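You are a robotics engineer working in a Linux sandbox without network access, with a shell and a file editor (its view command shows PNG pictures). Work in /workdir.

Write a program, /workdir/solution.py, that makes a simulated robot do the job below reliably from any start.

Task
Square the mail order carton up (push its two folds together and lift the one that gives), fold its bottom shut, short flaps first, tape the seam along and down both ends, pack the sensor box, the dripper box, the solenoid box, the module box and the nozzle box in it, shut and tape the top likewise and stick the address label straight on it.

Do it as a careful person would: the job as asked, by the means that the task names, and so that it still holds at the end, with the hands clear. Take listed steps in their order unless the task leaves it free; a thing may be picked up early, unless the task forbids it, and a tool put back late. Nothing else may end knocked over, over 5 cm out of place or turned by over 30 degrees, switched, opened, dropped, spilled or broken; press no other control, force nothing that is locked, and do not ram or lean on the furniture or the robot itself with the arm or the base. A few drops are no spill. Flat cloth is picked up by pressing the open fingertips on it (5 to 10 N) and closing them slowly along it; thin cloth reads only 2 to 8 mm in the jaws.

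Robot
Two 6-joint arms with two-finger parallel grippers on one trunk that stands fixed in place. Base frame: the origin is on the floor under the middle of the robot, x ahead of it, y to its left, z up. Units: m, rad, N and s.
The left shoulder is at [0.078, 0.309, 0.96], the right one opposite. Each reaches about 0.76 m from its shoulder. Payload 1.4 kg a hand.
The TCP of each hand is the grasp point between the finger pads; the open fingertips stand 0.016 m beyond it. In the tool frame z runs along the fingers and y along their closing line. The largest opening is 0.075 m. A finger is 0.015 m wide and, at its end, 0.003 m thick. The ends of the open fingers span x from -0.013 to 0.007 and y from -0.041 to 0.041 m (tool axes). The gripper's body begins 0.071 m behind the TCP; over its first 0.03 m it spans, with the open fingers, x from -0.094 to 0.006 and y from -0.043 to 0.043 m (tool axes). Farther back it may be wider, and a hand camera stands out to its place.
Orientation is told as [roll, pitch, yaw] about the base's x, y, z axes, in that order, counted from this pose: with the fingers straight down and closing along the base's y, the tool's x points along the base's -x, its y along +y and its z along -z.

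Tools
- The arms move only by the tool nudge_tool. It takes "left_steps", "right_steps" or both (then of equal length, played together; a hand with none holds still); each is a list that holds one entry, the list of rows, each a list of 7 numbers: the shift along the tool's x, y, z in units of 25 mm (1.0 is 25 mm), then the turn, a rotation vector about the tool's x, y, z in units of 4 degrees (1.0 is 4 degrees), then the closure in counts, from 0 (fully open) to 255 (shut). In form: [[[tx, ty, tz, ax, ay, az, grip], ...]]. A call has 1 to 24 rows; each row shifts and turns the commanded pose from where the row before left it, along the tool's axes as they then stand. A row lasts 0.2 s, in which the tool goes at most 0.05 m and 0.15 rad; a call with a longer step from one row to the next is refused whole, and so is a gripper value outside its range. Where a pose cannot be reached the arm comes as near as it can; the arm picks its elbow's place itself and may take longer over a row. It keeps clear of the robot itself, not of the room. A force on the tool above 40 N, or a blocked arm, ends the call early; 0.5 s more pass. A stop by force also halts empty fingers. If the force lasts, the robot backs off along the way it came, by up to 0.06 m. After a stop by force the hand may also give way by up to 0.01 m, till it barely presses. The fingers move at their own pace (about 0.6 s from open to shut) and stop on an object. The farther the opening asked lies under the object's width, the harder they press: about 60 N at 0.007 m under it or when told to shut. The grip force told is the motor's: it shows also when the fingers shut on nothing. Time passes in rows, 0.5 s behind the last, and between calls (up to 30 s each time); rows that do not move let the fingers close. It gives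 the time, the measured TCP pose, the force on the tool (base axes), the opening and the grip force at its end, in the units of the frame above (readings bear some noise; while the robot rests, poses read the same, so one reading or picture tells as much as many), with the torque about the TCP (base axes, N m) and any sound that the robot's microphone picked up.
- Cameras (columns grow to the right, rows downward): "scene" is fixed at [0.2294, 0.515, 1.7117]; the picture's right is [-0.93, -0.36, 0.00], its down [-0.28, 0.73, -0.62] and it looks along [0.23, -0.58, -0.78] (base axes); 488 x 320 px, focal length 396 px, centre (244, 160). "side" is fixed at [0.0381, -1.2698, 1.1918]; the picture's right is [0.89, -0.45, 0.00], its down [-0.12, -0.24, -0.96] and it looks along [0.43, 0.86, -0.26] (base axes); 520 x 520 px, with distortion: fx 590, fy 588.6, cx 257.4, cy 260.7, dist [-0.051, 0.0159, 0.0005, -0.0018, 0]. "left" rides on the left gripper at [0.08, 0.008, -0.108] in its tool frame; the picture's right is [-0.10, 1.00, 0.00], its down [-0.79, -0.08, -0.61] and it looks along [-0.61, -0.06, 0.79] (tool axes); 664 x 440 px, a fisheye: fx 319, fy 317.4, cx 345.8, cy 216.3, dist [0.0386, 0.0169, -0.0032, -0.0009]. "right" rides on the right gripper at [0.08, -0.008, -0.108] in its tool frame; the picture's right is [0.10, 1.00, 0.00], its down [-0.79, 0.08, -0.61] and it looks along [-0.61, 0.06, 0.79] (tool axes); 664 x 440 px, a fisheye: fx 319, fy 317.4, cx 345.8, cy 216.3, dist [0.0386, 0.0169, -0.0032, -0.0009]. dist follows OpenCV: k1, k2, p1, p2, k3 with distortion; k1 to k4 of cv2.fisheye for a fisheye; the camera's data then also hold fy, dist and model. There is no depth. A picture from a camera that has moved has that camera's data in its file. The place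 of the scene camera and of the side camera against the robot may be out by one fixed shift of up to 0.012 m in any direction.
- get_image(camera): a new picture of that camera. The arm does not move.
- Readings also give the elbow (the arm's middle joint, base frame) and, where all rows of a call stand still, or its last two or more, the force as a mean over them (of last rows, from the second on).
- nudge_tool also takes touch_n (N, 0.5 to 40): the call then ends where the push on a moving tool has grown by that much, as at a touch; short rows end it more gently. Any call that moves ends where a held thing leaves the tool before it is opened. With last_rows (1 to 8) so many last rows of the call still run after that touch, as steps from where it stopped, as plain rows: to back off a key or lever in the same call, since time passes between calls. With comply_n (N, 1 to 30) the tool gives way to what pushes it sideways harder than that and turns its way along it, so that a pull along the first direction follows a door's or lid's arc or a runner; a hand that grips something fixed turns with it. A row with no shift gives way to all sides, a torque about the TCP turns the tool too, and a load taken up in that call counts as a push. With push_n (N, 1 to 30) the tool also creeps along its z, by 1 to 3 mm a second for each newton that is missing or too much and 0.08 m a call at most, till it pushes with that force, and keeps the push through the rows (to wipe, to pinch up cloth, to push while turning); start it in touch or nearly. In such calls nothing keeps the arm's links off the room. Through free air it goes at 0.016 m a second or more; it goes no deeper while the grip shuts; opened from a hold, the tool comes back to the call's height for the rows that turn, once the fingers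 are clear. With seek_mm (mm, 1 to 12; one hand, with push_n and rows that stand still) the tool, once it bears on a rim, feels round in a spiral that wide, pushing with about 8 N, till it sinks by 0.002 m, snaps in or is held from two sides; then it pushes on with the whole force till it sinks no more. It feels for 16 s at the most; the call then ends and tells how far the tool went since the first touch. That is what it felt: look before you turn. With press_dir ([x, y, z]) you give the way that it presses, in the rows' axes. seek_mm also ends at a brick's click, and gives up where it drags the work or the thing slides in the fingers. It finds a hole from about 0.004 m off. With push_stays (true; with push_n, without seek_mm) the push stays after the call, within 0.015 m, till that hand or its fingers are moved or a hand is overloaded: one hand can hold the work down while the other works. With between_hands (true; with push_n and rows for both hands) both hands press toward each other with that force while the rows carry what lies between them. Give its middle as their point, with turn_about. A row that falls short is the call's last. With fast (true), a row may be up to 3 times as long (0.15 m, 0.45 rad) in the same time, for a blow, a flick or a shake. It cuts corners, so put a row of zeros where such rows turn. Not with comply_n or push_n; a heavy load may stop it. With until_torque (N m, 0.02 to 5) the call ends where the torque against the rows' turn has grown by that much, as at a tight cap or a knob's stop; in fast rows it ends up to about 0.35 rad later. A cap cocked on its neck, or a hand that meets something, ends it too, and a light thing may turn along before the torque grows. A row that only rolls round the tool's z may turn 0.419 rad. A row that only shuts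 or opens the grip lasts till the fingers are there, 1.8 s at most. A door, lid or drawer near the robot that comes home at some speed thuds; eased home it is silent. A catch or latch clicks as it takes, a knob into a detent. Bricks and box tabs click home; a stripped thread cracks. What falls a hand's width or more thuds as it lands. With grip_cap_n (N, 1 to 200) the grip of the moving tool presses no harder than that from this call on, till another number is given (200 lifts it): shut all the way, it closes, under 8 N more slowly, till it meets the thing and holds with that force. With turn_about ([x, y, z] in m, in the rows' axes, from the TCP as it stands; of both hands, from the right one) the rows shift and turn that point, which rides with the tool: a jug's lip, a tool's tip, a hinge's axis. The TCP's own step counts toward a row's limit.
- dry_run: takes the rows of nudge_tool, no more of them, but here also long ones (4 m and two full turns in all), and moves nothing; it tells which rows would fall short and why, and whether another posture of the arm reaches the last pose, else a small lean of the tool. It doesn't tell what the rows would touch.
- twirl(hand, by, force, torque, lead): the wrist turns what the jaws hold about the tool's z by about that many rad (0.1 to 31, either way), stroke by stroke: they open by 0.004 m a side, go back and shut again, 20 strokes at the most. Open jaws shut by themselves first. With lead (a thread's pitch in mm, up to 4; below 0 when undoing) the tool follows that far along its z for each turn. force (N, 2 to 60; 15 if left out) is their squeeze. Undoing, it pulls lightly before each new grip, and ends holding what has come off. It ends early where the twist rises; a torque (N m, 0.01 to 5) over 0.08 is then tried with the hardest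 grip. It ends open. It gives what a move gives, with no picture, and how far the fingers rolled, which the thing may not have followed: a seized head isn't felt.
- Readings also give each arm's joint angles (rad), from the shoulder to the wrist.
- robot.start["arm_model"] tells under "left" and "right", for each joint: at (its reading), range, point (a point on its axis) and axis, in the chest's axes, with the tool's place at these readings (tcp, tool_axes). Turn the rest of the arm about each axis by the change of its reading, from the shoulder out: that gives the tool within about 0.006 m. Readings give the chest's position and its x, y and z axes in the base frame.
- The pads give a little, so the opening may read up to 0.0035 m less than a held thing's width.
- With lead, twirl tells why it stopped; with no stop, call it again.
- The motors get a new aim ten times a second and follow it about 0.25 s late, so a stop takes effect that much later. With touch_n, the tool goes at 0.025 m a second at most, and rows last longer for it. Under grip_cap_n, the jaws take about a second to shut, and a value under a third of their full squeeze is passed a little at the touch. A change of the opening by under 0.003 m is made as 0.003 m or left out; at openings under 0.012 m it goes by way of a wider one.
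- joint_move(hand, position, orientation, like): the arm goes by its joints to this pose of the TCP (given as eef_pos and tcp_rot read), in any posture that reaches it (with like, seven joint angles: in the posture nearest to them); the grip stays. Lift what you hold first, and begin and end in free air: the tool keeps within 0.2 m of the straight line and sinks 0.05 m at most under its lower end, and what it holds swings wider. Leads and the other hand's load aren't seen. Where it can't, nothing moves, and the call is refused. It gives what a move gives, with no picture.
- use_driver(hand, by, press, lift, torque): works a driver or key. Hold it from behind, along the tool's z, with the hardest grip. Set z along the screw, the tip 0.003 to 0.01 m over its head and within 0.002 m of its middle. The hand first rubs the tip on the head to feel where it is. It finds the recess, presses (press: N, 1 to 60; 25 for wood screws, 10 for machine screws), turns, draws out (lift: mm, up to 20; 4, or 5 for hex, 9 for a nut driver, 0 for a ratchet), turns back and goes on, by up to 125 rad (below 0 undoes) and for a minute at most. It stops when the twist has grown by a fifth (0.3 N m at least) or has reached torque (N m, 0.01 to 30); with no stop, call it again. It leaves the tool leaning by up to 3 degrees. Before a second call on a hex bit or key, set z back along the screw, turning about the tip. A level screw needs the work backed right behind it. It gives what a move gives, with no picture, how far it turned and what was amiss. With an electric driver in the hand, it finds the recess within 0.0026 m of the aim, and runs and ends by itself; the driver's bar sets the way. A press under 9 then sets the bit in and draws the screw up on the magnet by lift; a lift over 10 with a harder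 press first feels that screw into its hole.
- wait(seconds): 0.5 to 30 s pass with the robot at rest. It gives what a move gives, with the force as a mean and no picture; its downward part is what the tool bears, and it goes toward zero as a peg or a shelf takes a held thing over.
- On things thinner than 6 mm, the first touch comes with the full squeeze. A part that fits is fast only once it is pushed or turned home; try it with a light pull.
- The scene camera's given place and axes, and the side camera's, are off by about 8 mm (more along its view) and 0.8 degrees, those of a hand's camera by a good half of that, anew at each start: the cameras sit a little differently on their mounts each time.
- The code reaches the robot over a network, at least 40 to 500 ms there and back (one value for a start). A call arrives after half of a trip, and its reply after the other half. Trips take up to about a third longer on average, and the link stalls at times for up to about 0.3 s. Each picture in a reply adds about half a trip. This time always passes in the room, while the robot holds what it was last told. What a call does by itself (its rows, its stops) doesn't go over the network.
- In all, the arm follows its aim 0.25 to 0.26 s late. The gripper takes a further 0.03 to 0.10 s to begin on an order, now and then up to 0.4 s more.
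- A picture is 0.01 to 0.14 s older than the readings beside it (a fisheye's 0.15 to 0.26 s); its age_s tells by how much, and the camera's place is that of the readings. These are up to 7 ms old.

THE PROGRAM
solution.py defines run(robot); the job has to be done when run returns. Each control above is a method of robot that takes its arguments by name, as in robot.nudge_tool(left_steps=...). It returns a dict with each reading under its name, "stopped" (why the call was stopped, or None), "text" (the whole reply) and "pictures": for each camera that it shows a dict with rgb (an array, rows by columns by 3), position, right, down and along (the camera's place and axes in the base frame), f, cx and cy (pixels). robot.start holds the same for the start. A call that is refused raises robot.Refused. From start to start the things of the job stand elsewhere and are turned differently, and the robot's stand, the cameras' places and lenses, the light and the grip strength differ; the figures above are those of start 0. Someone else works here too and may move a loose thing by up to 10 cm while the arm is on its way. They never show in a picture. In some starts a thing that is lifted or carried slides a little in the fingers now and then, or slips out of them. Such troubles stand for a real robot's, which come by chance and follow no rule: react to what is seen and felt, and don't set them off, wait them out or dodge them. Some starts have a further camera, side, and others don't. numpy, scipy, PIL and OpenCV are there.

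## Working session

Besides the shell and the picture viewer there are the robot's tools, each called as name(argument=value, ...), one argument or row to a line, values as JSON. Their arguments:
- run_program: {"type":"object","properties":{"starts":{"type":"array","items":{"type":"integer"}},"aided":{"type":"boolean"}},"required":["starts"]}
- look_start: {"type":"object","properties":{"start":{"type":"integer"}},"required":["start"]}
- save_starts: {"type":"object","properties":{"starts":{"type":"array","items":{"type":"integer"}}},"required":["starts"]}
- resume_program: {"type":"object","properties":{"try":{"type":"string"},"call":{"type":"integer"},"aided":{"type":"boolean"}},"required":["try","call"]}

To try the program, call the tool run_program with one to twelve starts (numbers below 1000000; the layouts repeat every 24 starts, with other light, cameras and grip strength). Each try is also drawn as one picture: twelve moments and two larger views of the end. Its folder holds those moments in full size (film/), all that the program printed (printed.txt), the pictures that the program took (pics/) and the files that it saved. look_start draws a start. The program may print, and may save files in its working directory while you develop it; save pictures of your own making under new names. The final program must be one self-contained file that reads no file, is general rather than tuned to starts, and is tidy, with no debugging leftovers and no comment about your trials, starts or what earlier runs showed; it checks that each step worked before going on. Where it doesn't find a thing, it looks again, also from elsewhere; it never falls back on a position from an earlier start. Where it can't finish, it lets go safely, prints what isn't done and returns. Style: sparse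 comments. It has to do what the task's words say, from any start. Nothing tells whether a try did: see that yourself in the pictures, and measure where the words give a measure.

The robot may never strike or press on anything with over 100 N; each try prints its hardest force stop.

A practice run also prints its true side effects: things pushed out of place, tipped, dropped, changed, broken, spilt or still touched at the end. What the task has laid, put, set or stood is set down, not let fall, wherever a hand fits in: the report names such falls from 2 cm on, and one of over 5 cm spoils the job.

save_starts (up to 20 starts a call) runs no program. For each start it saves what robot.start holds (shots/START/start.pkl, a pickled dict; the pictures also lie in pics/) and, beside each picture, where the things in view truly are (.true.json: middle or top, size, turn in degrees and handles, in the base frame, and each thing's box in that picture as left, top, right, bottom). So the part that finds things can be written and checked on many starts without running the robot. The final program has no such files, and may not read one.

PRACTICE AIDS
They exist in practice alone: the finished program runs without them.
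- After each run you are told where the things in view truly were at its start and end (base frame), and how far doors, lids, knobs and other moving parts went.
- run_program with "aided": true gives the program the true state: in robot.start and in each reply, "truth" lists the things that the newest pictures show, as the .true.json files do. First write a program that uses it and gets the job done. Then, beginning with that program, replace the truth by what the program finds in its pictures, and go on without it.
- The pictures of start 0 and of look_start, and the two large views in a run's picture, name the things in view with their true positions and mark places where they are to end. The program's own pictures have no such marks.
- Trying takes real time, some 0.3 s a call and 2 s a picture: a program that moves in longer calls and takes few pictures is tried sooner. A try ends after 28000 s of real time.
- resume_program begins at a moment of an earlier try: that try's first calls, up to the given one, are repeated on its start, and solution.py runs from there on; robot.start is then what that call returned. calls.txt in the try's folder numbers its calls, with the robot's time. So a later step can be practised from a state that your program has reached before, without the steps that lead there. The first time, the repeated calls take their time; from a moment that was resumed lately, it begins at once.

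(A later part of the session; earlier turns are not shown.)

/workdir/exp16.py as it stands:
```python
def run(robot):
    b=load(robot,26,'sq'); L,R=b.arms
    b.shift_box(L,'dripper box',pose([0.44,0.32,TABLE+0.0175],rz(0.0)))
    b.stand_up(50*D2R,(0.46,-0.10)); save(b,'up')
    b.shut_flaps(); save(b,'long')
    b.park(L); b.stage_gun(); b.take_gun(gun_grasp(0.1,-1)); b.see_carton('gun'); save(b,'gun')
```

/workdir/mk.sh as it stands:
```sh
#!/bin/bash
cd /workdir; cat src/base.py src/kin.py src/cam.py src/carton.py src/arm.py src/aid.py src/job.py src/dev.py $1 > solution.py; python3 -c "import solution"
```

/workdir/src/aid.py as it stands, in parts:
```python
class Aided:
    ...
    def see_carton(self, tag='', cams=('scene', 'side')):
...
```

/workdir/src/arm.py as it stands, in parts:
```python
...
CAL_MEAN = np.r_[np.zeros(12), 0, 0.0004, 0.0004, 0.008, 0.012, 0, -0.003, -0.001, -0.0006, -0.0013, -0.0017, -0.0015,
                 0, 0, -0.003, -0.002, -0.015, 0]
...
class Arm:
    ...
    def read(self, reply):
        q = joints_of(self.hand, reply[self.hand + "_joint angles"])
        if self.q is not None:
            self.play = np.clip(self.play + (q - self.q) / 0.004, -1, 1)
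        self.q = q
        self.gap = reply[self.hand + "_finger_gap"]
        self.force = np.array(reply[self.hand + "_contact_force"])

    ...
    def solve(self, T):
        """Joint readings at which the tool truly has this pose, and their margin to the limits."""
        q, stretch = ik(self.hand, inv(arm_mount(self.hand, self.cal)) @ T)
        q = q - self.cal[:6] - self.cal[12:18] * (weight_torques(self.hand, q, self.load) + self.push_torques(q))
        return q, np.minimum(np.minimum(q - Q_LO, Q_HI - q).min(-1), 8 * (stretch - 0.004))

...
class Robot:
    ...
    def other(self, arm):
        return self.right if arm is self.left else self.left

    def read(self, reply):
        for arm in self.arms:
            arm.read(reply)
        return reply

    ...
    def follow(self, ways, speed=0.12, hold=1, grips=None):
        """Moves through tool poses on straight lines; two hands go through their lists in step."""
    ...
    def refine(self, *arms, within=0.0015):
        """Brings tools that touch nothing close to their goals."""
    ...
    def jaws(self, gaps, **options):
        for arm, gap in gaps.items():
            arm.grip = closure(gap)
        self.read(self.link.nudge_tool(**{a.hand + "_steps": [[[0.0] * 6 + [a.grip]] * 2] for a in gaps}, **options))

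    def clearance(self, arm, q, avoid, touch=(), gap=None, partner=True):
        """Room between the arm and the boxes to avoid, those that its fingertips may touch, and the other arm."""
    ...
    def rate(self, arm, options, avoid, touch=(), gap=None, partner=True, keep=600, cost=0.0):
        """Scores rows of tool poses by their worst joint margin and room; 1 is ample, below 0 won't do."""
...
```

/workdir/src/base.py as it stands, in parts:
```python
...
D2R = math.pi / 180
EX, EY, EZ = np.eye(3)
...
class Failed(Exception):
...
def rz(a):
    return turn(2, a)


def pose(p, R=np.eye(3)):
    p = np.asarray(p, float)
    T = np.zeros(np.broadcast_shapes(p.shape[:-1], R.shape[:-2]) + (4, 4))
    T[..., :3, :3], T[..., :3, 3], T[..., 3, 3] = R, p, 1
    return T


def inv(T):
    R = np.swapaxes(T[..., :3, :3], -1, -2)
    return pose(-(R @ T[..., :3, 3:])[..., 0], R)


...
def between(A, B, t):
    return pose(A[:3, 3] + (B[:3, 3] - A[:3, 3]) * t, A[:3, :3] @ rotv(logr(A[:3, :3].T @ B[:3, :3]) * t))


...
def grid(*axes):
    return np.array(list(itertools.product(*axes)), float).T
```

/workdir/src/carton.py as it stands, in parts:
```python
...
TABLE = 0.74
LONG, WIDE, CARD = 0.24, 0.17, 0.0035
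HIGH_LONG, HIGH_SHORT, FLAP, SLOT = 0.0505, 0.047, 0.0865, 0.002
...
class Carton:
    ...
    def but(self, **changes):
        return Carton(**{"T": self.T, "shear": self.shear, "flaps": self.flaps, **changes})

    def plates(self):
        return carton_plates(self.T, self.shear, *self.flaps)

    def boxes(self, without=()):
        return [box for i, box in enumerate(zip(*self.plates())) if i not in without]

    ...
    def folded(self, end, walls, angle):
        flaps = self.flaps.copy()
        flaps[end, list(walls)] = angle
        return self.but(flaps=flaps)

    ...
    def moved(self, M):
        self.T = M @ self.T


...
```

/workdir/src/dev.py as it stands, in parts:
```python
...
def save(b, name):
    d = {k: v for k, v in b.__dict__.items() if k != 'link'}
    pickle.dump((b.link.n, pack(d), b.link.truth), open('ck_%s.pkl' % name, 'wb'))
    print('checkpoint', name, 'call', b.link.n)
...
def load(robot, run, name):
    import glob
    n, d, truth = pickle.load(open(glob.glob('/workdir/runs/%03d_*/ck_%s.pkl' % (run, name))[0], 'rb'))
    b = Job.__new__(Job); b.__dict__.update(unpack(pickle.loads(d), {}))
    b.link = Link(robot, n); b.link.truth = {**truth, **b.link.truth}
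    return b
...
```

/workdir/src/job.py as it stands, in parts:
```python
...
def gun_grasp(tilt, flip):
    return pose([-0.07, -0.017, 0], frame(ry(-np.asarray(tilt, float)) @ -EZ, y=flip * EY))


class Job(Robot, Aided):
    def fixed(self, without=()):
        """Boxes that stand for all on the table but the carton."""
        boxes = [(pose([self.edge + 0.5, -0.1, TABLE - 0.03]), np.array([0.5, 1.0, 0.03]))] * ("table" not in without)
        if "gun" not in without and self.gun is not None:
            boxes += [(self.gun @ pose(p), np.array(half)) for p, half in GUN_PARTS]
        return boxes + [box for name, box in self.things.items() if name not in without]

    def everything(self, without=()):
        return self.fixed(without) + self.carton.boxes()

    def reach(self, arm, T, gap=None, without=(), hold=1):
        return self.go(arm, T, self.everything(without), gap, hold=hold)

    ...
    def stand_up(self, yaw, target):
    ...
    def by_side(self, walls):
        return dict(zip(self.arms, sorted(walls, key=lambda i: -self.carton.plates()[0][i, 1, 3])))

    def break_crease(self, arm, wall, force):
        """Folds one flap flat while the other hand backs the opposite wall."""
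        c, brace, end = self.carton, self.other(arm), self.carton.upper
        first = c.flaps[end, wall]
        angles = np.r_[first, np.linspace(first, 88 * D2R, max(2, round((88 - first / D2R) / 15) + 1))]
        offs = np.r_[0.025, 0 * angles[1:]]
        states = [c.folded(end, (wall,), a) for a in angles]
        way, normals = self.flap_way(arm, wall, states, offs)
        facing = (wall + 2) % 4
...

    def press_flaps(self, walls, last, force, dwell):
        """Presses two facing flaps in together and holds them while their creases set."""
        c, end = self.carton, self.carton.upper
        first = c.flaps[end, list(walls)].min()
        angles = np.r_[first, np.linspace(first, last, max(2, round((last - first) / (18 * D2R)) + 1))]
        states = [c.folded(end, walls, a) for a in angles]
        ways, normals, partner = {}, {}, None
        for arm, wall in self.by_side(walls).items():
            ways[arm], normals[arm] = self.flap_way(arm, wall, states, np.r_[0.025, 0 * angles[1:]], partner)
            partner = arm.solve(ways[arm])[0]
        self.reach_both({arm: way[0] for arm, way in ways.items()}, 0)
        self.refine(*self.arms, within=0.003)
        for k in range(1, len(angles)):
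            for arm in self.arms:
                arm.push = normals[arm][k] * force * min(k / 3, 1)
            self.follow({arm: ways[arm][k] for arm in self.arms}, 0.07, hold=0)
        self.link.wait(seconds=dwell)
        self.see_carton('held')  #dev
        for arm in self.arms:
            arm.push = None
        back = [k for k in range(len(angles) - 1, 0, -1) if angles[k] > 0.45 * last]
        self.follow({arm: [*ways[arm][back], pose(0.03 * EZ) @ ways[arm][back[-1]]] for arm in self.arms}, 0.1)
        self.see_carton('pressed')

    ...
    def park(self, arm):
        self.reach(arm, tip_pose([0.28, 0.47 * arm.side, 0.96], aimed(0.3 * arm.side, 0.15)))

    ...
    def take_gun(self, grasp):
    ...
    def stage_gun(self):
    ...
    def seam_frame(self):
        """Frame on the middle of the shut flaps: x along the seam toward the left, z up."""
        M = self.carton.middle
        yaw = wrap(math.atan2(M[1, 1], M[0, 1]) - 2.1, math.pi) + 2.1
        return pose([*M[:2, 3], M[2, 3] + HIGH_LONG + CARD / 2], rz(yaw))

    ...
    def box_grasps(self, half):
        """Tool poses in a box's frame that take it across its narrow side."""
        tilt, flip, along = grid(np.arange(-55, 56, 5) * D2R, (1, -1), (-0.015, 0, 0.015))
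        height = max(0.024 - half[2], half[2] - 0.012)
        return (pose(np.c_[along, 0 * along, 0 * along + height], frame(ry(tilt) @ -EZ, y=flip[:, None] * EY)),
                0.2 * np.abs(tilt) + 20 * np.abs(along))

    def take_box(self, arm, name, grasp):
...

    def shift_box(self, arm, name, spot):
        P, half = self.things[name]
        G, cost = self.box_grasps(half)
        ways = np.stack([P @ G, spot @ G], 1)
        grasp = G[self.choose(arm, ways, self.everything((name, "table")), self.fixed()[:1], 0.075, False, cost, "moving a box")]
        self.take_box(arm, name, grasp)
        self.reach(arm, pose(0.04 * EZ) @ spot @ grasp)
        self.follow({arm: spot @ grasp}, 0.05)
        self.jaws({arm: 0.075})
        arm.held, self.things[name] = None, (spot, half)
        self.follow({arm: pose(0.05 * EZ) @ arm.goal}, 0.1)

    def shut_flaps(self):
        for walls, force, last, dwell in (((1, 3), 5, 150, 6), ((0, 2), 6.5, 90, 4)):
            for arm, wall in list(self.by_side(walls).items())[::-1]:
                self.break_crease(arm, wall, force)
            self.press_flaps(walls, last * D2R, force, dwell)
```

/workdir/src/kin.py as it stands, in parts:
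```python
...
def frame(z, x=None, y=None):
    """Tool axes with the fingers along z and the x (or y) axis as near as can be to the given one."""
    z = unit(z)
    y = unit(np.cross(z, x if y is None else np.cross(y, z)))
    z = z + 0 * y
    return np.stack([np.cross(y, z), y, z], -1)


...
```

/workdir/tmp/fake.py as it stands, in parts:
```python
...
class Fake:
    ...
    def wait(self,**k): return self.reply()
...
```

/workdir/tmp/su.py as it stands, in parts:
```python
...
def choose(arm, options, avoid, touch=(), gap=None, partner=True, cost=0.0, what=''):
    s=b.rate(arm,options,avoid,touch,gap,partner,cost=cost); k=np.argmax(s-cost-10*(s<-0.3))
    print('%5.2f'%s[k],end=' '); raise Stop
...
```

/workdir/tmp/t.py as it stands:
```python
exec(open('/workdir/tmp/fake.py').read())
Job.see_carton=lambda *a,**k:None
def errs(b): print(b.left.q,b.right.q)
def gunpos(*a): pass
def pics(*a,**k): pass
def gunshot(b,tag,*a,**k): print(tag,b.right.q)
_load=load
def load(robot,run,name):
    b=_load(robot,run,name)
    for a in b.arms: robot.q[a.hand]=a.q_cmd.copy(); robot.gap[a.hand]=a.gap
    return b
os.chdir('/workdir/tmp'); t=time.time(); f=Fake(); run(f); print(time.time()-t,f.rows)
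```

```bash
cd /workdir; python3 - <<'E'
s=open('src/job.py').read()
a=s.index('    def shift_box('); b=s.index('        self.take_box(arm, name, grasp)\n        self.reach(arm, pose(0.04')
s=s[:a]+'''    def shift_box(self, arm, name, spots):
        P, half = self.things[name]
        G, cost = self.box_grasps(half)
        rest = self.everything((name, "table")), self.fixed()[:1], 0.075, False
        grasp = G[self.choose(arm, (P @ G)[:, None], *rest, cost, "taking a box")]
        spot = spots[self.choose(arm, (spots @ grasp)[:, None], *rest, what="moving a box")]
'''+s[b:]
open('src/job.py','w').write(s)
E
sed -i "s/rz(0.0)))/rz(np.arange(12)*math.pi\/6)))/" exp16.py; ./mk.sh exp16.py; python3 tmp/t.py 2>&1 | grep -v step | tail -30
```

```text
took dripper box 0.0 [0 0 0]
checkpoint up call 44
   tight folding a flap right -0.88
Traceback (most recent call last):
  File "/workdir/tmp/t.py", line 12, in <module>
    os.chdir('/workdir/tmp'); t=time.time(); f=Fake(); run(f); print(time.time()-t,f.rows)
                                                       ~~~^^^
  File "<string>", line 1183, in run
  File "<string>", line 1098, in shut_flaps
  File "<string>", line 877, in break_crease
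  File "<string>", line 865, in flap_way
  File "<string>", line 857, in tip_way
  File "<string>", line 642, in thread
Failed: the right arm has no posture for folding a flap
```

```bash
cd /workdir; python3 - <<'E'
s=open('src/job.py').read()
s=s[:s.index('    def shut_flaps')]+'''    def slide_carton(self, target):
        """Pinches an upright flap and slides the carton till its seam's frame lies at the target (x, y, yaw)."""
        c, end = self.carton, self.carton.upper
        S = self.seam_frame()
        goal = pose([*target[:2], S[2, 3]], rz(target[2]))
        moves = np.array([between(S, goal, t) for t in np.linspace(0, 1, 4)]) @ inv(S)
        walls = [i for i in range(4) if abs(c.flaps[end, i]) < 20 * D2R]
        wall, along, lean, flip = grid(walls, (-0.04, 0, 0.04), np.arange(-60, 61, 10) * D2R, (1, -1))
        out = (2 * end - 1) * EX
        grasps = c.plates()[0][4 + 4 * end + wall.astype(int)] @ pose(
            (FLAP / 2 - 0.02) * out + np.outer(along, EY), frame(rz(lean) @ -out, y=flip[:, None] * EZ))
        ways = moves @ grasps[:, None]
        ways = np.concatenate([pose(0.05 * EZ) @ ways[:, :1], ways, pose(0.05 * EZ) @ ways[:, -1:]], 1)
        best = None
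        for arm in self.arms:
            fits = np.zeros(len(wall), bool)
            for i in walls:
                fits[wall == i] = self.rate(arm, ways[wall == i, :2], c.boxes(without=(4 + 4 * end + i,)), gap=0.05, partner=False) > 0.4
            score = self.rate(arm, ways, self.fixed(), gap=0.05, partner=False) - 20.0 * ~fits - 5 * np.abs(along) - 0.2 * np.abs(lean)
            if best is None or score.max() > best[0]:
                best = score.max(), arm, ways[score.argmax()]
        score, arm, way = best
        print('slide', arm.hand, score)  #dev
        if score < -0.5:
            raise Failed("no hand can take the carton to its place")
        self.clear_of(arm, way)
        self.reach(arm, way[0], 0.05)
        self.refine(arm, within=0.004)
        self.follow({arm: way[1]}, 0.08)
        self.jaws({arm: 0}, grip_cap_n=60)
        self.follow({arm: way[2:-1]}, 0.08)
        self.refine(arm, within=0.004)
        self.jaws({arm: 0.05})
        self.follow({arm: way[-1]}, 0.1)
        c.moved(moves[-1])
        self.see_carton('slid')

    def clear_of(self, arm, way):
        """Parks the other hand if it is in this one's way."""
        if self.clearance(arm, arm.solve(way)[0], ()).min() < 0.05:
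            self.park(self.other(arm))

    def shut_pair(self, walls, force, last, dwell):
        for arm, wall in list(self.by_side(walls).items())[::-1]:
            self.break_crease(arm, wall, force)
        self.press_flaps(walls, last * D2R, force, dwell)
'''
open('src/job.py','w').write(s)
E
cat > tmp/fl.py <<'E'
exec(open('/workdir/tmp/fake.py').read())
import io,contextlib,sys
Job.see_carton=lambda *a,**k:None
b=load(Fake(),32,'long'); L,R=b.arms; b.things={}; b.gun=None
for a in b.arms: a.cal=CAL_MEAN.copy()
S0=b.seam_frame(); c0=b.carton
out=[]
_thread=Job.thread
class Stop(Exception): pass
def stop(*a,**k): raise Stop
b.reach_both=stop
def trial(f):
    o=io.StringIO()
    with contextlib.redirect_stdout(o):
        try: f()
        except (Stop,Failed): pass
    v=[float(l.split()[-1]) for l in o.getvalue().split('\n') if 'tight' in l]
    return '%5.2f'%min(v+[0.6])
short=sys.argv[1]=='s'
for x,y in ((0.44,-0.15),(0.44,-0.05),(0.48,-0.15),(0.48,-0.08)):
  for psi in ((90,105,120) if short else (130,140,150)):
    res=[]
    for top in (0,1):
        M=pose([x,y,S0[2,3]],rz(psi*D2R))@inv(S0)
        T=M@c0.T
        if top:
            m=c0.but(T=T).middle; T=pose([0,0,-0.0865+CARD])@m@pose([0,0,0],rz(math.pi))@inv(m)@T
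        f=np.zeros((2,4)); f[0]=90*D2R*top
        if not short: f[top,[1,3]]=93*D2R
        b.carton=c0.but(T=T,flaps=f,shear=math.pi/2); walls=(1,3) if short else (0,2)
        for arm,wall in list(b.by_side(walls).items())[::-1]:
            res.append(trial(lambda:b.break_crease(arm,wall,5))); b.carton=b.carton.folded(top,(wall,),50*D2R)
        res.append(trial(lambda:b.press_flaps(walls,(150 if short else 90)*D2R,5,1))); res.append('|')
    print(x,y,psi,*res,flush=True)
E
./mk.sh exp16.py; (time python3 tmp/fl.py s) 2>&1 | head -16 & python3 tmp/fl.py l > tmp/l.txt; wait; cat tmp/l.txt
```

```text
0.44 -0.15 90  0.60  0.60  0.60 |  0.60  0.60  0.60 |
0.44 -0.15 105  0.60  0.60  0.60 |  0.60  0.60  0.60 |
0.44 -0.15 120  0.60  0.60  0.60 |  0.60  0.60  0.60 |
0.44 -0.05 90  0.60  0.60 -0.03 |  0.60  0.60 -0.05 |
0.44 -0.05 105  0.60  0.60  0.21 |  0.60  0.60 -0.06 |
0.44 -0.05 120  0.60  0.60  0.17 |  0.60  0.60  0.14 |
0.48 -0.15 90  0.60  0.60  0.37 |  0.60  0.60  0.60 |
0.48 -0.15 105  0.60  0.60  0.60 |  0.60  0.60  0.60 |
0.48 -0.15 120  0.60  0.60  0.60 |  0.60  0.60  0.60 |
0.48 -0.08 90  0.60  0.60  0.60 |  0.60  0.60  0.37 |
0.48 -0.08 105  0.60  0.60  0.47 |  0.60  0.60  0.47 |
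0.48 -0.08 120  0.60  0.60  0.60 |  0.60  0.60  0.46 |

real	0m47.829s
user	0m46.400s
sys	0m1.155s
0.44 -0.15 130  0.60  0.60  0.60 |  0.60  0.60  0.60 |
0.44 -0.15 140  0.60  0.60  0.60 |  0.60  0.60  0.60 |
0.44 -0.15 150  0.60  0.60  0.60 |  0.60  0.60  0.60 |
0.44 -0.05 130  0.60  0.60  0.60 |  0.45  0.60  0.60 |
0.44 -0.05 140  0.59  0.60  0.60 |  0.60  0.60  0.60 |
0.44 -0.05 150  0.60  0.60  0.60 |  0.60  0.60  0.60 |
0.48 -0.15 130  0.60  0.60  0.60 |  0.60  0.60  0.60 |
0.48 -0.15 140  0.60  0.60  0.60 |  0.60  0.60  0.60 |
0.48 -0.15 150  0.60  0.60  0.60 |  0.60  0.60  0.60 |
0.48 -0.08 130  0.60  0.60  0.60 |  0.60  0.60  0.60 |
0.48 -0.08 140  0.60  0.60  0.60 |  0.60  0.60  0.60 |
0.48 -0.08 150  0.60  0.60  0.60 |  0.60  0.60  0.60 |
```

```bash
cd /workdir; cat > exp16.py <<'E'
def run(robot):
    b=load(robot,26,'sq'); L,R=b.arms
    b.shift_box(L,'dripper box',pose([0.44,0.32,TABLE+0.0175],rz(np.arange(12)*math.pi/6)))
    b.stand_up(28*D2R,(0.455,-0.12)); save(b,'up')
    b.shut_pair((1,3),5,150,6); save(b,'short')
    assert b.link.t==0 or b.carton.flaps[0,[1,3]].min()>80*D2R
    b.slide_carton((0.46,-0.10,140*D2R)); save(b,'slid')
    b.shut_pair((0,2),6.5,90,4); save(b,'long')
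    b.park(L); b.stage_gun(); b.take_gun(gun_grasp(0.1,-1)); b.see_carton('gun'); save(b,'gun')
E
./mk.sh exp16.py; cat > tmp/t.py <<'E'
exec(open('/workdir/tmp/fake.py').read())
def see(b,tag='',*a,**k):
    c=b.carton
    if tag=='stands':
        F=b.frames; c.moved(F[-1]@inv(F[0]))
    if tag.startswith('broken'): c.flaps[c.upper,int(tag[-1])]=50*D2R
    if tag=='pressed':
        for i in (1,3): c.flaps[c.upper,i]=93*D2R
Job.see_carton=see
_t=Job.tumble
def tumble(b,*a): b.frames=_t(b,*a); return b.frames
Job.tumble=tumble
def errs(b): print(b.left.q,b.right.q)
def gunpos(*a): pass
def pics(*a,**k): pass
def gunshot(b,tag,*a,**k): print(tag,b.right.q)
_load=load
def load(robot,run,name):
    b=_load(robot,run,name)
    for a in b.arms: robot.q[a.hand]=a.q_cmd.copy(); robot.gap[a.hand]=a.gap
    return b
os.chdir('/workdir/tmp'); t=time.time(); f=Fake(); run(f); print(time.time()-t,f.rows)
E
python3 tmp/t.py 2>&1 | grep -v step | tail -30
```

```text
took dripper box 0.0 [0 0 0]
   tight standing the carton up left 0.47 0.09
checkpoint up call 44
checkpoint short call 81
slide left 0.7905604897606805
checkpoint slid call 88
checkpoint long call 115
stage 0.5 -0.58 29.999999999999996 45.0 [0.602 0.532 0.496 0.403 0.471 0.431 0.244 0.248 0.247]
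checkpoint gun call 138
7.213942527770996 739
```

resume_program(
  try="026_start0",
  call=24,
  aided=true,
)

```text
start 0: the program crashed; ended at 194 s after 73 calls; force stops 0; side effects: order carton left bottom is still touched; order carton right bottom is still touched; picture: runs/040_start0/film.png
truly, at the start (base frame, m): mail order carton middle [0.53, -0.195, 0.742], turned -90.0 degrees; sensor box middle [0.725, -0.097, 0.76], turned -152.0 degrees; mail order carton inside top [0.485, -0.195, 0.828], turned -90.0 degrees; dripper box middle [0.408, 0.034, 0.757], turned 169.0 degrees; solenoid box middle [0.668, 0.163, 0.76], turned 23.0 degrees; module box middle [0.424, 0.176, 0.756], turned -95.0 degrees; nozzle box middle [0.62, -0.018, 0.755], turned 13.0 degrees; address label middle [0.705, 0.045, 0.815], turned -90.0 degrees; mail order carton front bottom flap middle [0.436, -0.195, 0.742], turned to 0.0 degrees (shut 90.0, open 0.0); mail order carton left bottom flap middle [0.44, -0.16, 0.749], turned to 0.0 degrees (shut 90.0, open 0.0); mail order carton back bottom flap middle [0.436, -0.365, 0.752], turned to 0.0 degrees (shut 90.0, open 0.0); mail order carton left wall middle [0.53, -0.16, 0.749], turned to 2.0 degrees (shut 90.0, open 0.0); mail order carton right bottom flap middle [0.44, -0.4, 0.745], turned to -0.0 degrees (shut 90.0, open 0.0); mail order carton back wall middle [0.53, -0.365, 0.752], turned to 178.0 degrees (shut 90.0, open 0.0); mail order carton right wall middle [0.53, -0.4, 0.745], turned to 2.0 degrees (shut 90.0, open 0.0); mail order carton left top flap middle [0.62, -0.16, 0.749], turned to 0.0 degrees (shut 90.0, open 0.0)
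truly, at the end (base frame, m): mail order carton middle [0.473, -0.236, 0.895], turned 49.0 degrees; sensor box middle [0.725, -0.097, 0.76], turned -152.0 degrees; mail order carton inside top [0.401, -0.173, 0.911], turned 49.0 degrees; dripper box middle [0.439, 0.317, 0.757], turned 90.0 degrees; solenoid box middle [0.668, 0.163, 0.76], turned 23.0 degrees; module box middle [0.424, 0.176, 0.756], turned -95.0 degrees; nozzle box middle [0.636, 0.011, 0.755], turned -18.0 degrees; address label middle [0.705, 0.045, 0.815], turned -90.0 degrees; mail order carton left bottom flap middle [0.394, -0.226, 0.968], turned to 1.5 degrees (shut 90.0, open 0.0); mail order carton right bottom flap middle [0.554, -0.046, 0.969], turned to 1.7 degrees (shut 90.0, open 0.0); mail order carton back bottom flap middle [0.494, -0.052, 0.96], turned to -1.5 degrees (shut 90.0, open 0.0); mail order carton right wall middle [0.575, -0.064, 0.883], turned to 26.7 degrees (shut 90.0, open 0.0); mail order carton back wall middle [0.516, -0.072, 0.871], turned to 153.3 degrees (shut 90.0, open 0.0); mail order carton front bottom flap middle [0.476, -0.238, 0.982], turned to -43.6 degrees (shut 90.0, open 0.0); mail order carton left wall middle [0.413, -0.243, 0.882], turned to 26.7 degrees (shut 90.0, open 0.0); mail order carton right top flap middle [0.596, -0.082, 0.798], turned to -0.3 degrees (shut 90.0, open 0.0)
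truly, parts that move: mail order carton front bottom flap turns from 90 (shut) to 0 (open) degrees: 0 at the start, -93.6 to 0.3 on the way, -43.6 at the end; mail order carton left bottom flap turns from 90 (shut) to 0 (open) degrees: 0 at the start, 0 to 7.7 on the way, 1.5 at the end; mail order carton back bottom flap turns from 90 (shut) to 0 (open) degrees: 0 at the start, -6.2 to 0 on the way, -1.5 at the end; mail order carton left wall turns from 90 (shut) to 0 (open) degrees: 2 at the start, 2 to 92.3 on the way, 26.7 at the end; mail order carton right bottom flap turns from 90 (shut) to 0 (open) degrees: -0 at the start, -0 to 7.1 on the way, 1.7 at the end; mail order carton back wall turns from 90 (shut) to 0 (open) degrees: 178 at the start, 45 to 178 on the way, 153.3 at the end; mail order carton right wall turns from 90 (shut) to 0 (open) degrees: 2 at the start, 2 to 135 on the way, 26.7 at the end; mail order carton left top flap turns from 90 (shut) to 0 (open) degrees: 0 at the start, 0 to 1.2 on the way, 1.2 at the end
took dripper box 0.0471 [-0.4  1.6 -4.2]
   tight standing the carton up left 0.47 0.09
stopped: None ["left hand out of reach, approached as far as the arm can: row 4 (row 4: the arm would meet the robot's body; short by 0.027 m and 0.07 rad)"]
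[47 104s] stands mid [ 0.456 -0.124  0.876] X [-0.  0. -1.] Y [-0.47  0.88  0.  ] shear 84 flaps [0 0 0 0] [0 0 0 0]
checkpoint up call 47
  step 0 shift -2 lag 1 force 5.0
  step 15 shift 2 lag -14 force 3.0
  step 29 shift 1 lag -2 force 3.0
  step 44 shift 1 lag -4 force 3.0
  step 59 shift 1 lag -3 force 3.0
  step 73 shift 1 lag -3 force 3.0
  step 88 shift 1 lag 2 force 3.0
[61 133s] broken1 mid [ 0.485 -0.075  0.876] X [-0. -0. -1.] Y [-0.77  0.64  0.  ] shear 59 flaps [-1  1  0  0] [0 0 0 1]
  step 0 shift 11 lag -16 force 5.0
  step 15 shift 11 lag -5 force 3.3
  step 30 shift 10 lag -3 force 3.0
  step 44 shift 9 lag -3 force 3.0
  step 59 shift 8 lag -5 force 3.0
  step 73 shift 5 lag -8 force 3.0
  step 88 shift 2 lag -1 force 3.0
[77 159s] broken3 mid [ 0.463 -0.133  0.876] X [ 0. -0. -1.] Y [-0.98  0.21 -0.  ] shear 52 flaps [-1  1 -1  1] [0 0 0 1]
   tight folding a flap left 0.4
   tight folding a flap right 0.14
[94 189s] held mid [ 0.447 -0.138  0.876] X [-0.  0. -1.] Y [-0.8 -0.6 -0. ] shear 4 flaps [-94   2  -1   6] [0 0 0 1]
[97 194s] pressed mid [ 0.494 -0.154  0.883] X [ 0.23 -0.2  -0.95] Y [-0.66 -0.75 -0.  ] shear 27 flaps [-44   2  -2   2] [0 0 0 1]
checkpoint short call 97
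Traceback (most recent call last):
  File "solution.py", line 1225, in run
    assert b.link.t==0 or b.carton.flaps[0,[1,3]].min()>80*D2R
           ^^^^^^^^^^^^^^^^^^^^^^^^^^^^^^^^^^^^^^^^^^^^^^^^^^^
AssertionError
```

```bash
cd /workdir
python3 - <<'E'
s=open('src/job.py').read()
a=s.index('    def break_crease('); b=s.index('    def press_flaps(')
s=s[:a]+'''    def crease_way(self, wall):
        """The hand and its poses that pinch an upright flap and turn it about its crease as far as there is room."""
        c, end = self.carton, self.carton.upper
        k, out = 4 + 4 * end + wall, (2 * end - 1) * EX
        along, lean, flip = grid(np.arange(-0.08, 0.081, 0.02) * (0.7 if wall % 2 else 1), np.arange(-60, 61, 10) * D2R, (1, -1))
        grasps = pose((FLAP / 2 - 0.014) * out + np.outer(along, EY), frame(rz(lean) @ -out, y=flip[:, None] * EZ))
        angles = np.r_[c.flaps[end, wall], np.arange(15, 76, 10) * D2R]
        angles = angles[(angles == angles[0]) | (angles > angles[0] + 5 * D2R)]
        frames = np.array([c.folded(end, (wall,), a).plates()[0][k] for a in angles])
        ways = np.concatenate([frames[:1] @ pose(0.045 * out), frames]) @ grasps[:, None]
        avoid = self.fixed() + c.boxes(without=(k,))
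        best = -9.0, None
        for arm in self.arms:
            q, margin = arm.solve(ways)
            room = np.c_[self.clearance(arm, q[:, :2], avoid, gap=0.05, partner=False),
                         self.clearance(arm, q[:, 2:], avoid, gap=0.0, partner=False)]
            score = np.minimum.accumulate(np.minimum(np.minimum(margin / 0.15, room / 0.012), 1), 1)[:, 1:]
            worth = 2 * score - 2 * (score < 0.3) + angles / (25 * D2R) - (3 * np.abs(along) + 0.2 * np.abs(lean))[:, None]
            i, j = np.unravel_index(np.argmax(worth - 9 * (angles < 40 * D2R)), worth.shape)
            if worth[i, j] > best[0]:
                best = worth[i, j], score[i, j], arm, ways[i, :j + 2], angles[:j + 1]
        return best[1:]

    def break_crease(self, wall):
        """Pinches a flap and bends it inward, pressing down so that the carton stays put."""
        score, arm, way, angles = self.crease_way(wall)
        print('crease', wall, arm.hand, score.round(2), angles[-1] / D2R)  #dev
        if score < -0.2:
            raise Failed("no hand can bend a flap")
        self.clear_of(arm, way)
        self.reach(arm, way[0], 0.05)
        self.refine(arm, within=0.004)
        self.follow({arm: way[1]}, 0.08)
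        self.jaws({arm: 0}, grip_cap_n=200)
        arm.push = -6.0 * EZ
        self.follow({arm: way[2:]}, 0.07)
        self.link.wait(seconds=5)
        self.see_carton('bent%d' % wall)  #dev
        arm.push = None
        rest = 0.68 * (angles[-1] - 12 * D2R)
        k = np.searchsorted(angles, rest)
        last = between(way[k], way[k + 1], (rest - angles[k - 1]) / (angles[k] - angles[k - 1]))
        self.follow({arm: [*way[:k:-1], last]}, 0.1)
        self.jaws({arm: 0.03})
        self.follow({arm: last @ inv(way[1]) @ way[0]}, 0.1)
        self.see_carton('broken%d' % wall)

'''+s[b:]
s=s.replace('''        for arm, wall in list(self.by_side(walls).items())[::-1]:
            self.break_crease(arm, wall, force)
''','''        for wall in walls:
            self.break_crease(wall)
''')
open('src/job.py','w').write(s)
s=open('tmp/fl.py').read()
a=s.index('        for arm,wall in list(')
b=s.index('        res.append(trial(lambda:b.press')
s=s[:a]+'''        for wall in walls:
            sc,arm,way,ang=b.crease_way(wall); res.append('%s %5.2f %2.0f'%(arm.hand[0],sc,ang[-1]/D2R)); b.carton=b.carton.folded(top,(wall,),30*D2R)
'''+s[b:]
s=s.replace('(90,105,120) if short else (130,140,150)','(100,120,140) if short else (120,140,150)')
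open('tmp/fl.py','w').write(s)
E
./mk.sh exp16.py; python3 tmp/fl.py s 2>&1 | head -16 & python3 tmp/fl.py l > tmp/l.txt; wait; cat tmp/l.txt
```

```text
0.44 -0.15 100 r  0.96 55 r  1.00 45  0.60 | r  1.00 55 r  0.99 55  0.60 |
0.44 -0.15 120 r  0.95 55 r  0.95 55  0.60 | r  0.96 55 r  1.00 55  0.60 |
0.44 -0.15 140 r  1.00 45 r  1.00 45  0.16 | r  1.00 45 r  0.97 55  0.05 |
0.44 -0.05 100 r  1.00 45 r  0.86 45 -0.06 | r  1.00 45 r  1.00 55 -0.06 |
0.44 -0.05 120 r  1.00 45 r  1.00 45 -0.04 | r  1.00 55 r  1.00 55  0.10 |
0.44 -0.05 140 r  1.00 45 r  0.99 55  0.33 | r  1.00 45 r  0.99 55  0.21 |
0.48 -0.15 100 r  0.98 55 r  1.00 45  0.60 | r  1.00 55 r  1.00 55  0.60 |
0.48 -0.15 120 r  1.00 45 r  0.98 55  0.60 | r  0.98 55 r  0.99 55  0.60 |
0.48 -0.15 140 r  0.86 45 r  1.00 45  0.00 | r  1.00 45 r  1.00 45 -0.16 |
0.48 -0.08 100 r  1.00 45 r  0.87 45  0.60 | r  1.00 45 r  1.00 55  0.46 |
0.48 -0.08 120 r  1.00 45 r  1.00 45  0.60 | r  1.00 55 r  0.99 55  0.40 |
0.48 -0.08 140 r  0.87 45 r  1.00 45  0.18 | r  1.00 45 r  1.00 45  0.18 |
0.44 -0.15 120 l  1.00 45 l  0.18 45  0.60 | l  1.00 45 r  0.68 45  0.60 |
0.44 -0.15 140 l  1.00 45 r  0.73 55  0.60 | l  1.00 45 r  1.00 65  0.60 |
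0.44 -0.15 150 l  1.00 45 r  1.00 65  0.60 | r  1.00 55 r  1.00 65  0.60 |
0.44 -0.05 120 l  1.00 45 l  0.13 45  0.60 | l  1.00 45 l  0.12 45  0.60 |
0.44 -0.05 140 l  1.00 45 l  0.12 45  0.60 | l  1.00 45 r  0.20 45  0.60 |
0.44 -0.05 150 l  1.00 45 r  0.36 45  0.60 | l  1.00 45 r  0.98 55  0.60 |
0.48 -0.15 120 l  1.00 45 l  0.20 45  0.60 | l  1.00 45 l  0.20 45  0.60 |
0.48 -0.15 140 l  1.00 45 r  1.00 45  0.60 | l  1.00 45 r  1.00 65  0.60 |
0.48 -0.15 150 r  1.00 45 r  1.00 65  0.60 | r  1.00 45 r  1.00 65  0.60 |
0.48 -0.08 120 l  1.00 45 l  0.17 45  0.60 | l  1.00 45 l  0.16 45  0.60 |
0.48 -0.08 140 l  1.00 45 l  0.15 45  0.60 | l  1.00 45 r  0.29 45  0.60 |
0.48 -0.08 150 l  1.00 45 r  0.57 55  0.60 | l  1.00 45 r  1.00 65  0.60 |
```

```bash
cd /workdir; cat > exp16.py <<'E'
def run(robot):
    b=load(robot,40,'up'); L,R=b.arms
    b.slide_carton((0.46,-0.14,120*D2R))
    for w in (1,3):
        b.break_crease(w); assert b.carton.flaps[0,w]>15*D2R
    save(b,'bent')
    b.press_flaps((1,3),128*D2R,5,6); save(b,'short')
    assert b.carton.flaps[0,[1,3]].min()>60*D2R
    b.slide_carton((0.46,-0.14,145*D2R)); save(b,'slid')
    b.break_crease(0); save(b,'long')
E
./mk.sh exp16.py; python3 tmp/t.py 2>&1 | grep -v step | tail -30
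```

```text
slide right 0.8952802448803402
crease 1 right 0.96 55.0
crease 3 right 0.85 55.0
checkpoint bent call 73
checkpoint short call 85
slide left 0.7905604897606805
checkpoint slid call 93
crease 0 left 1.0 45.0
checkpoint long call 101
1.8130013942718506 316
```

resume_program(
  try="040_start0",
  call=47,
  aided=true,
)

```text
start 0: the program ran to its end; ended at 231 s after 75 calls; force stops 0; side effects: none; picture: runs/041_start0/film.png
truly, at the start (base frame, m): mail order carton middle [0.53, -0.195, 0.742], turned -90.0 degrees; sensor box middle [0.725, -0.097, 0.76], turned -152.0 degrees; mail order carton inside top [0.485, -0.195, 0.828], turned -90.0 degrees; dripper box middle [0.408, 0.034, 0.757], turned 169.0 degrees; solenoid box middle [0.668, 0.163, 0.76], turned 23.0 degrees; module box middle [0.424, 0.176, 0.756], turned -95.0 degrees; nozzle box middle [0.62, -0.018, 0.755], turned 13.0 degrees; address label middle [0.705, 0.045, 0.815], turned -90.0 degrees; mail order carton front bottom flap middle [0.436, -0.195, 0.742], turned to 0.0 degrees (shut 90.0, open 0.0); mail order carton left bottom flap middle [0.44, -0.16, 0.749], turned to 0.0 degrees (shut 90.0, open 0.0); mail order carton back bottom flap middle [0.436, -0.365, 0.752], turned to 0.0 degrees (shut 90.0, open 0.0); mail order carton left wall middle [0.53, -0.16, 0.749], turned to 2.0 degrees (shut 90.0, open 0.0); mail order carton right bottom flap middle [0.44, -0.4, 0.745], turned to -0.0 degrees (shut 90.0, open 0.0); mail order carton back wall middle [0.53, -0.365, 0.752], turned to 178.0 degrees (shut 90.0, open 0.0); mail order carton right wall middle [0.53, -0.4, 0.745], turned to 2.0 degrees (shut 90.0, open 0.0); mail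 order carton left top flap middle [0.62, -0.16, 0.749], turned to 0.0 degrees (shut 90.0, open 0.0)
truly, at the end (base frame, m): mail order carton middle [0.412, -0.211, 0.876], turned -35.0 degrees; sensor box middle [0.725, -0.097, 0.76], turned -152.0 degrees; mail order carton inside top [0.461, -0.14, 0.921], turned -35.0 degrees; dripper box middle [0.439, 0.317, 0.757], turned 90.0 degrees; solenoid box middle [0.668, 0.163, 0.76], turned 23.0 degrees; module box middle [0.424, 0.176, 0.756], turned -95.0 degrees; nozzle box middle [0.62, -0.012, 0.755], turned 6.0 degrees; address label middle [0.705, 0.045, 0.815], turned -90.0 degrees; mail order carton front bottom flap middle [0.421, -0.198, 0.967], turned to 21.6 degrees (shut 90.0, open 0.0); mail order carton right bottom flap middle [0.53, -0.185, 0.93], turned to 80.9 degrees (shut 90.0, open 0.0); mail order carton left bottom flap middle [0.398, -0.098, 0.925], turned to 88.1 degrees (shut 90.0, open 0.0); mail order carton back bottom flap middle [0.516, -0.071, 0.97], turned to -1.3 degrees (shut 90.0, open 0.0); mail order carton right wall middle [0.564, -0.211, 0.876], turned to 87.9 degrees (shut 90.0, open 0.0); mail order carton left wall middle [0.364, -0.072, 0.876], turned to 87.9 degrees (shut 90.0, open 0.0); mail order carton back wall middle [0.516, -0.072, 0.876], turned to 92.1 degrees (shut 90.0, open 0.0); mail order carton front top flap middle [0.412, -0.21, 0.783], turned to 0.9 degrees (shut 90.0, open 0.0)
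truly, parts that move: mail order carton front bottom flap turns from 90 (shut) to 0 (open) degrees: 0 at the start, -2.3 to 44.4 on the way, 21.6 at the end; mail order carton left bottom flap turns from 90 (shut) to 0 (open) degrees: 0 at the start, 0 to 146.7 on the way, 88.1 at the end; mail order carton back bottom flap turns from 90 (shut) to 0 (open) degrees: 0 at the start, -4 to 0 on the way, -1.3 at the end; mail order carton left wall turns from 90 (shut) to 0 (open) degrees: 2 at the start, 2 to 91.4 on the way, 87.9 at the end; mail order carton right bottom flap turns from 90 (shut) to 0 (open) degrees: -0 at the start, -1 to 135.3 on the way, 80.9 at the end; mail order carton back wall turns from 90 (shut) to 0 (open) degrees: 178 at the start, 88.6 to 178 on the way, 92.1 at the end; mail order carton right wall turns from 90 (shut) to 0 (open) degrees: 2 at the start, 2 to 91.4 on the way, 87.9 at the end; mail order carton left top flap turns from 90 (shut) to 0 (open) degrees: 0 at the start, 0 to 1.2 on the way, 1.2 at the end
slide right 0.8952802448803402
[56 116s] slid mid [ 0.459 -0.136  0.876] X [ 0. -0. -1.] Y [-0.5   0.86 -0.  ] shear 84 flaps [ 0 -1  0  0] [0 0 0 0]
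crease 1 right 0.96 55.0
[66 138s] bent1 mid [ 0.459 -0.131  0.876] X [ 0. -0. -1.] Y [-0.5   0.87 -0.  ] shear 85 flaps [ 0 54 -4  0] [0 0 0 0]
[71 143s] broken1 mid [ 0.462 -0.132  0.876] X [ 0. -0. -1.] Y [-0.49  0.87 -0.  ] shear 85 flaps [ 0 29 -1  0] [0 0 0 0]
crease 3 right 0.91 55.0
[78 159s] bent3 mid [ 0.46  -0.135  0.877] X [ 0.01 -0.01 -1.  ] Y [-0.47  0.88 -0.01] shear 86 flaps [-2 29 -2 55] [1 0 0 1]
[83 165s] broken3 mid [ 0.459 -0.134  0.876] X [-0.  0. -1.] Y [-0.47  0.88  0.  ] shear 85 flaps [-2 29 -1 29] [1 0 0 1]
checkpoint bent call 83
[96 191s] held mid [ 0.457 -0.131  0.876] X [ 0. -0. -1.] Y [-0.46  0.89 -0.  ] shear 88 flaps [ -1 135  -2 147] [1 0 0 1]
[99 195s] pressed mid [ 0.458 -0.136  0.876] X [ 0.  0. -1.] Y [-0.43  0.9  -0.  ] shear 88 flaps [-1 81 -2 89] [1 0 0 1]
checkpoint short call 99
slide left 0.7459992364477324
[109 210s] slid mid [ 0.464 -0.142  0.876] X [-0.  0. -1.] Y [-0.82  0.57  0.  ] shear 88 flaps [-1 81 -1 88] [1 0 0 1]
checkpoint slid call 109
crease 0 left 1.0 45.0
[117 225s] bent0 mid [ 0.463 -0.139  0.877] X [-0.  0. -1.] Y [-0.82  0.57  0.  ] shear 88 flaps [44 85 -1 89] [1 0 0 1]
[122 231s] broken0 mid [ 0.464 -0.141  0.876] X [-0.  0. -1.] Y [-0.82  0.57  0.  ] shear 88 flaps [22 81 -1 88] [1 0 0 1]
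checkpoint long call 122
```

```bash
cd /workdir
cat > exp16.py <<'E'
def run(robot):
    b=load(robot,41,'bent'); L,R=b.arms
    b.press_flaps((1,3),108*D2R,5,6)
    b.slide_carton((0.46,-0.14,145*D2R))
    b.break_crease(0); b.break_crease(2); save(b,'long')
E
./mk.sh exp16.py
```

```text
(no output)
```

resume_program(
  try="041_start0",
  call=83,
  aided=true,
)

```text
start 0: the program ran to its end; ended at 258 s after 56 calls; force stops 0; side effects: none; picture: runs/042_start0/film.png
truly, at the start (base frame, m): mail order carton middle [0.53, -0.195, 0.742], turned -90.0 degrees; sensor box middle [0.725, -0.097, 0.76], turned -152.0 degrees; mail order carton inside top [0.485, -0.195, 0.828], turned -90.0 degrees; dripper box middle [0.408, 0.034, 0.757], turned 169.0 degrees; solenoid box middle [0.668, 0.163, 0.76], turned 23.0 degrees; module box middle [0.424, 0.176, 0.756], turned -95.0 degrees; nozzle box middle [0.62, -0.018, 0.755], turned 13.0 degrees; address label middle [0.705, 0.045, 0.815], turned -90.0 degrees; mail order carton front bottom flap middle [0.436, -0.195, 0.742], turned to 0.0 degrees (shut 90.0, open 0.0); mail order carton left bottom flap middle [0.44, -0.16, 0.749], turned to 0.0 degrees (shut 90.0, open 0.0); mail order carton back bottom flap middle [0.436, -0.365, 0.752], turned to 0.0 degrees (shut 90.0, open 0.0); mail order carton left wall middle [0.53, -0.16, 0.749], turned to 2.0 degrees (shut 90.0, open 0.0); mail order carton right bottom flap middle [0.44, -0.4, 0.745], turned to -0.0 degrees (shut 90.0, open 0.0); mail order carton back wall middle [0.53, -0.365, 0.752], turned to 178.0 degrees (shut 90.0, open 0.0); mail order carton right wall middle [0.53, -0.4, 0.745], turned to 2.0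 degrees (shut 90.0, open 0.0); mail order carton left top flap middle [0.62, -0.16, 0.749], turned to 0.0 degrees (shut 90.0, open 0.0)
truly, at the end (base frame, m): mail order carton middle [0.468, -0.127, 0.915], turned -38.0 degrees; sensor box middle [0.725, -0.097, 0.76], turned -152.0 degrees; mail order carton inside top [0.495, -0.091, 0.829], turned -38.0 degrees; dripper box middle [0.439, 0.317, 0.757], turned 90.0 degrees; solenoid box middle [0.668, 0.163, 0.76], turned 23.0 degrees; module box middle [0.424, 0.176, 0.756], turned -95.0 degrees; nozzle box middle [0.641, 0.002, 0.755], turned 9.0 degrees; address label middle [0.705, 0.045, 0.815], turned -90.0 degrees; mail order carton front bottom flap middle [0.509, -0.074, 0.955], turned to -67.8 degrees (shut 90.0, open 0.0); mail order carton front top flap middle [0.41, -0.2, 0.915], turned to -0.0 degrees (shut 90.0, open 0.0); mail order carton right bottom flap middle [0.573, -0.13, 0.827], turned to 68.7 degrees (shut 90.0, open 0.0); mail order carton left bottom flap middle [0.443, -0.035, 0.83], turned to 76.7 degrees (shut 90.0, open 0.0); mail order carton right wall middle [0.566, -0.204, 0.828], turned to 87.6 degrees (shut 90.0, open 0.0); mail order carton left wall middle [0.375, -0.053, 0.828], turned to 87.6 degrees (shut 90.0, open 0.0); mail order carton right top flap middle [0.511, -0.274, 0.829], turned to 0.4 degrees (shut 90.0, open 0.0); mail order carton left top flap middle [0.319, -0.124, 0.828], turned to -1.0 degrees (shut 90.0, open 0.0)
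truly, parts that move: mail order carton front bottom flap turns from 90 (shut) to 0 (open) degrees: 0 at the start, -118.1 to 10.8 on the way, -67.8 at the end; mail order carton left bottom flap turns from 90 (shut) to 0 (open) degrees: 0 at the start, 0 to 131.5 on the way, 76.7 at the end; mail order carton back bottom flap turns from 90 (shut) to 0 (open) degrees: 0 at the start, -4 to 1.1 on the way, -0.3 at the end; mail order carton left wall turns from 90 (shut) to 0 (open) degrees: 2 at the start, 2 to 89.6 on the way, 87.6 at the end; mail order carton right bottom flap turns from 90 (shut) to 0 (open) degrees: -0 at the start, -1 to 118 on the way, 68.7 at the end; mail order carton back wall turns from 90 (shut) to 0 (open) degrees: 178 at the start, 90.7 to 178 on the way, 91.9 at the end; mail order carton right wall turns from 90 (shut) to 0 (open) degrees: 2 at the start, 2 to 89.6 on the way, 87.6 at the end; mail order carton left top flap turns from 90 (shut) to 0 (open) degrees: 0 at the start, -1.1 to 1.2 on the way, -1 at the end
[97 191s] held mid [ 0.459 -0.133  0.876] X [-0.  0. -1.] Y [-0.46  0.89  0.  ] shear 88 flaps [ -2 118  -2 131] [1 0 0 1]
[100 195s] pressed mid [ 0.46  -0.133  0.876] X [-0.  0. -1.] Y [-0.47  0.89  0.  ] shear 88 flaps [-2 70 -2 78] [1 0 0 1]
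slide left 0.7359567247576053
[112 209s] slid mid [ 0.461 -0.14   0.876] X [ 0.  0. -1.] Y [-0.82  0.57 -0.  ] shear 88 flaps [-1 70 -1 78] [1 0 0 1]
crease 0 left 1.0 45.0
[120 229s] bent0 mid [ 0.488 -0.108  0.885] X [-0.1  -0.14 -0.98] Y [-0.82  0.58 -0.  ] shear 89 flaps [11 72 -1 81] [0 0 0 1]
[125 235s] broken0 mid [ 0.458 -0.155  0.895] X [-0.18 -0.23 -0.96] Y [-0.79  0.61  0.  ] shear 88 flaps [ 2 70 -1 78] [0 0 0 1]
crease 2 left 1.0 45.0
[134 252s] bent2 mid [ 0.485 -0.12   0.828] X [-0.62 -0.79  0.  ] Y [-0.79  0.62 -0.  ] shear 88 flaps [-118   69   -1   77] [ 0  0  0 -1]
[139 258s] broken2 mid [ 0.471 -0.129  0.828] X [-0.62 -0.79 -0.  ] Y [-0.79  0.62 -0.  ] shear 88 flaps [-68  69  -1  77] [ 0  0  0 -1]
checkpoint long call 139
```

```bash
cd /workdir
cat > exp16.py <<'E'
def run(robot):
    b=load(robot,41,'long'); L,R=b.arms
    b.break_crease(2); assert b.carton.flaps[0,2]>15*D2R
    b.press_flaps((0,2),88*D2R,6.5,5); save(b,'long')
    b.park(L); b.stage_gun(); b.take_gun(gun_grasp(0.1,-1)); b.see_carton('gun'); save(b,'gun')
E
./mk.sh exp16.py
```

```text
(no output)
```

resume_program(
  try="041_start0",
  call=122,
  aided=true,
)

```text
start 0: the program ran to its end; ended at 348 s after 60 calls; force stops 0; side effects: order gun is still touched; picture: runs/043_start0/film.png
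truly, at the start (base frame, m): mail order carton middle [0.53, -0.195, 0.742], turned -90.0 degrees; sensor box middle [0.725, -0.097, 0.76], turned -152.0 degrees; mail order carton inside top [0.485, -0.195, 0.828], turned -90.0 degrees; dripper box middle [0.408, 0.034, 0.757], turned 169.0 degrees; solenoid box middle [0.668, 0.163, 0.76], turned 23.0 degrees; module box middle [0.424, 0.176, 0.756], turned -95.0 degrees; nozzle box middle [0.62, -0.018, 0.755], turned 13.0 degrees; address label middle [0.705, 0.045, 0.815], turned -90.0 degrees; mail order carton front bottom flap middle [0.436, -0.195, 0.742], turned to 0.0 degrees (shut 90.0, open 0.0); mail order carton left bottom flap middle [0.44, -0.16, 0.749], turned to 0.0 degrees (shut 90.0, open 0.0); mail order carton back bottom flap middle [0.436, -0.365, 0.752], turned to 0.0 degrees (shut 90.0, open 0.0); mail order carton left wall middle [0.53, -0.16, 0.749], turned to 2.0 degrees (shut 90.0, open 0.0); mail order carton right bottom flap middle [0.44, -0.4, 0.745], turned to -0.0 degrees (shut 90.0, open 0.0); mail order carton back wall middle [0.53, -0.365, 0.752], turned to 178.0 degrees (shut 90.0, open 0.0); mail order carton right wall middle [0.53, -0.4, 0.745], turned to 2.0 degrees (shut 90.0, open 0.0); mail order carton left top flap middle [0.62, -0.16, 0.749], turned to 0.0 degrees (shut 90.0, open 0.0)
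truly, at the end (base frame, m): mail order carton middle [0.434, -0.206, 0.876], turned -31.0 degrees; sensor box middle [0.725, -0.097, 0.76], turned -152.0 degrees; dripper box middle [0.439, 0.317, 0.757], turned 90.0 degrees; solenoid box middle [0.668, 0.163, 0.76], turned 23.0 degrees; module box middle [0.424, 0.176, 0.756], turned -95.0 degrees; nozzle box middle [0.62, -0.012, 0.755], turned 6.0 degrees; address label middle [0.705, 0.045, 0.815], turned -90.0 degrees; red tape gun middle [0.5, -0.577, 0.804], turned 30.0 degrees; mail order carton front top flap middle [0.434, -0.205, 0.783], turned to 0.0 degrees (shut 90.0, open 0.0)
truly, parts that move: mail order carton front bottom flap turns from 90 (shut) to 0 (open) degrees: 0 at the start, -2.2 to 90.3 on the way, 52.1 at the end; mail order carton left bottom flap turns from 90 (shut) to 0 (open) degrees: 0 at the start, 0 to 146.7 on the way, 88.1 at the end; mail order carton back bottom flap turns from 90 (shut) to 0 (open) degrees: 0 at the start, -2.4 to 90.3 on the way, 52.6 at the end; mail order carton left wall turns from 90 (shut) to 0 (open) degrees: 2 at the start, 2 to 92.1 on the way, 90.8 at the end; mail order carton right bottom flap turns from 90 (shut) to 0 (open) degrees: -0 at the start, -0 to 135.3 on the way, 88.1 at the end; mail order carton back wall turns from 90 (shut) to 0 (open) degrees: 178 at the start, 87.9 to 178 on the way, 89.2 at the end; mail order carton right wall turns from 90 (shut) to 0 (open) degrees: 2 at the start, 2 to 91.3 on the way, 90.8 at the end; mail order carton left top flap turns from 90 (shut) to 0 (open) degrees: 0 at the start, 0 to 1.2 on the way, 1.2 at the end
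crease 2 right 0.98 65.0
[134 261s] bent2 mid [ 0.465 -0.148  0.876] X [-0. -0. -1.] Y [-0.82  0.58  0.  ] shear 92 flaps [10 87 64 89] [1 0 2 1]
[139 267s] broken2 mid [ 0.469 -0.14   0.876] X [-0.  0. -1.] Y [-0.82  0.57  0.  ] shear 91 flaps [10 84 36 88] [1 0 2 1]
[153 297s] held mid [ 0.475 -0.134  0.876] X [-0. -0. -1.] Y [-0.85  0.53  0.  ] shear 91 flaps [90 90 90 90] [1 0 2 1]
[156 300s] pressed mid [ 0.479 -0.131  0.876] X [-0. -0. -1.] Y [-0.85  0.52  0.  ] shear 91 flaps [52 88 53 88] [1 0 2 1]
checkpoint long call 156
stage 0.5 -0.58 29.999999999999996 45.0 [0.602 0.532 0.496 0.403 0.471 0.431 0.244 0.248 0.247]
few parts seen
checkpoint gun call 182
```

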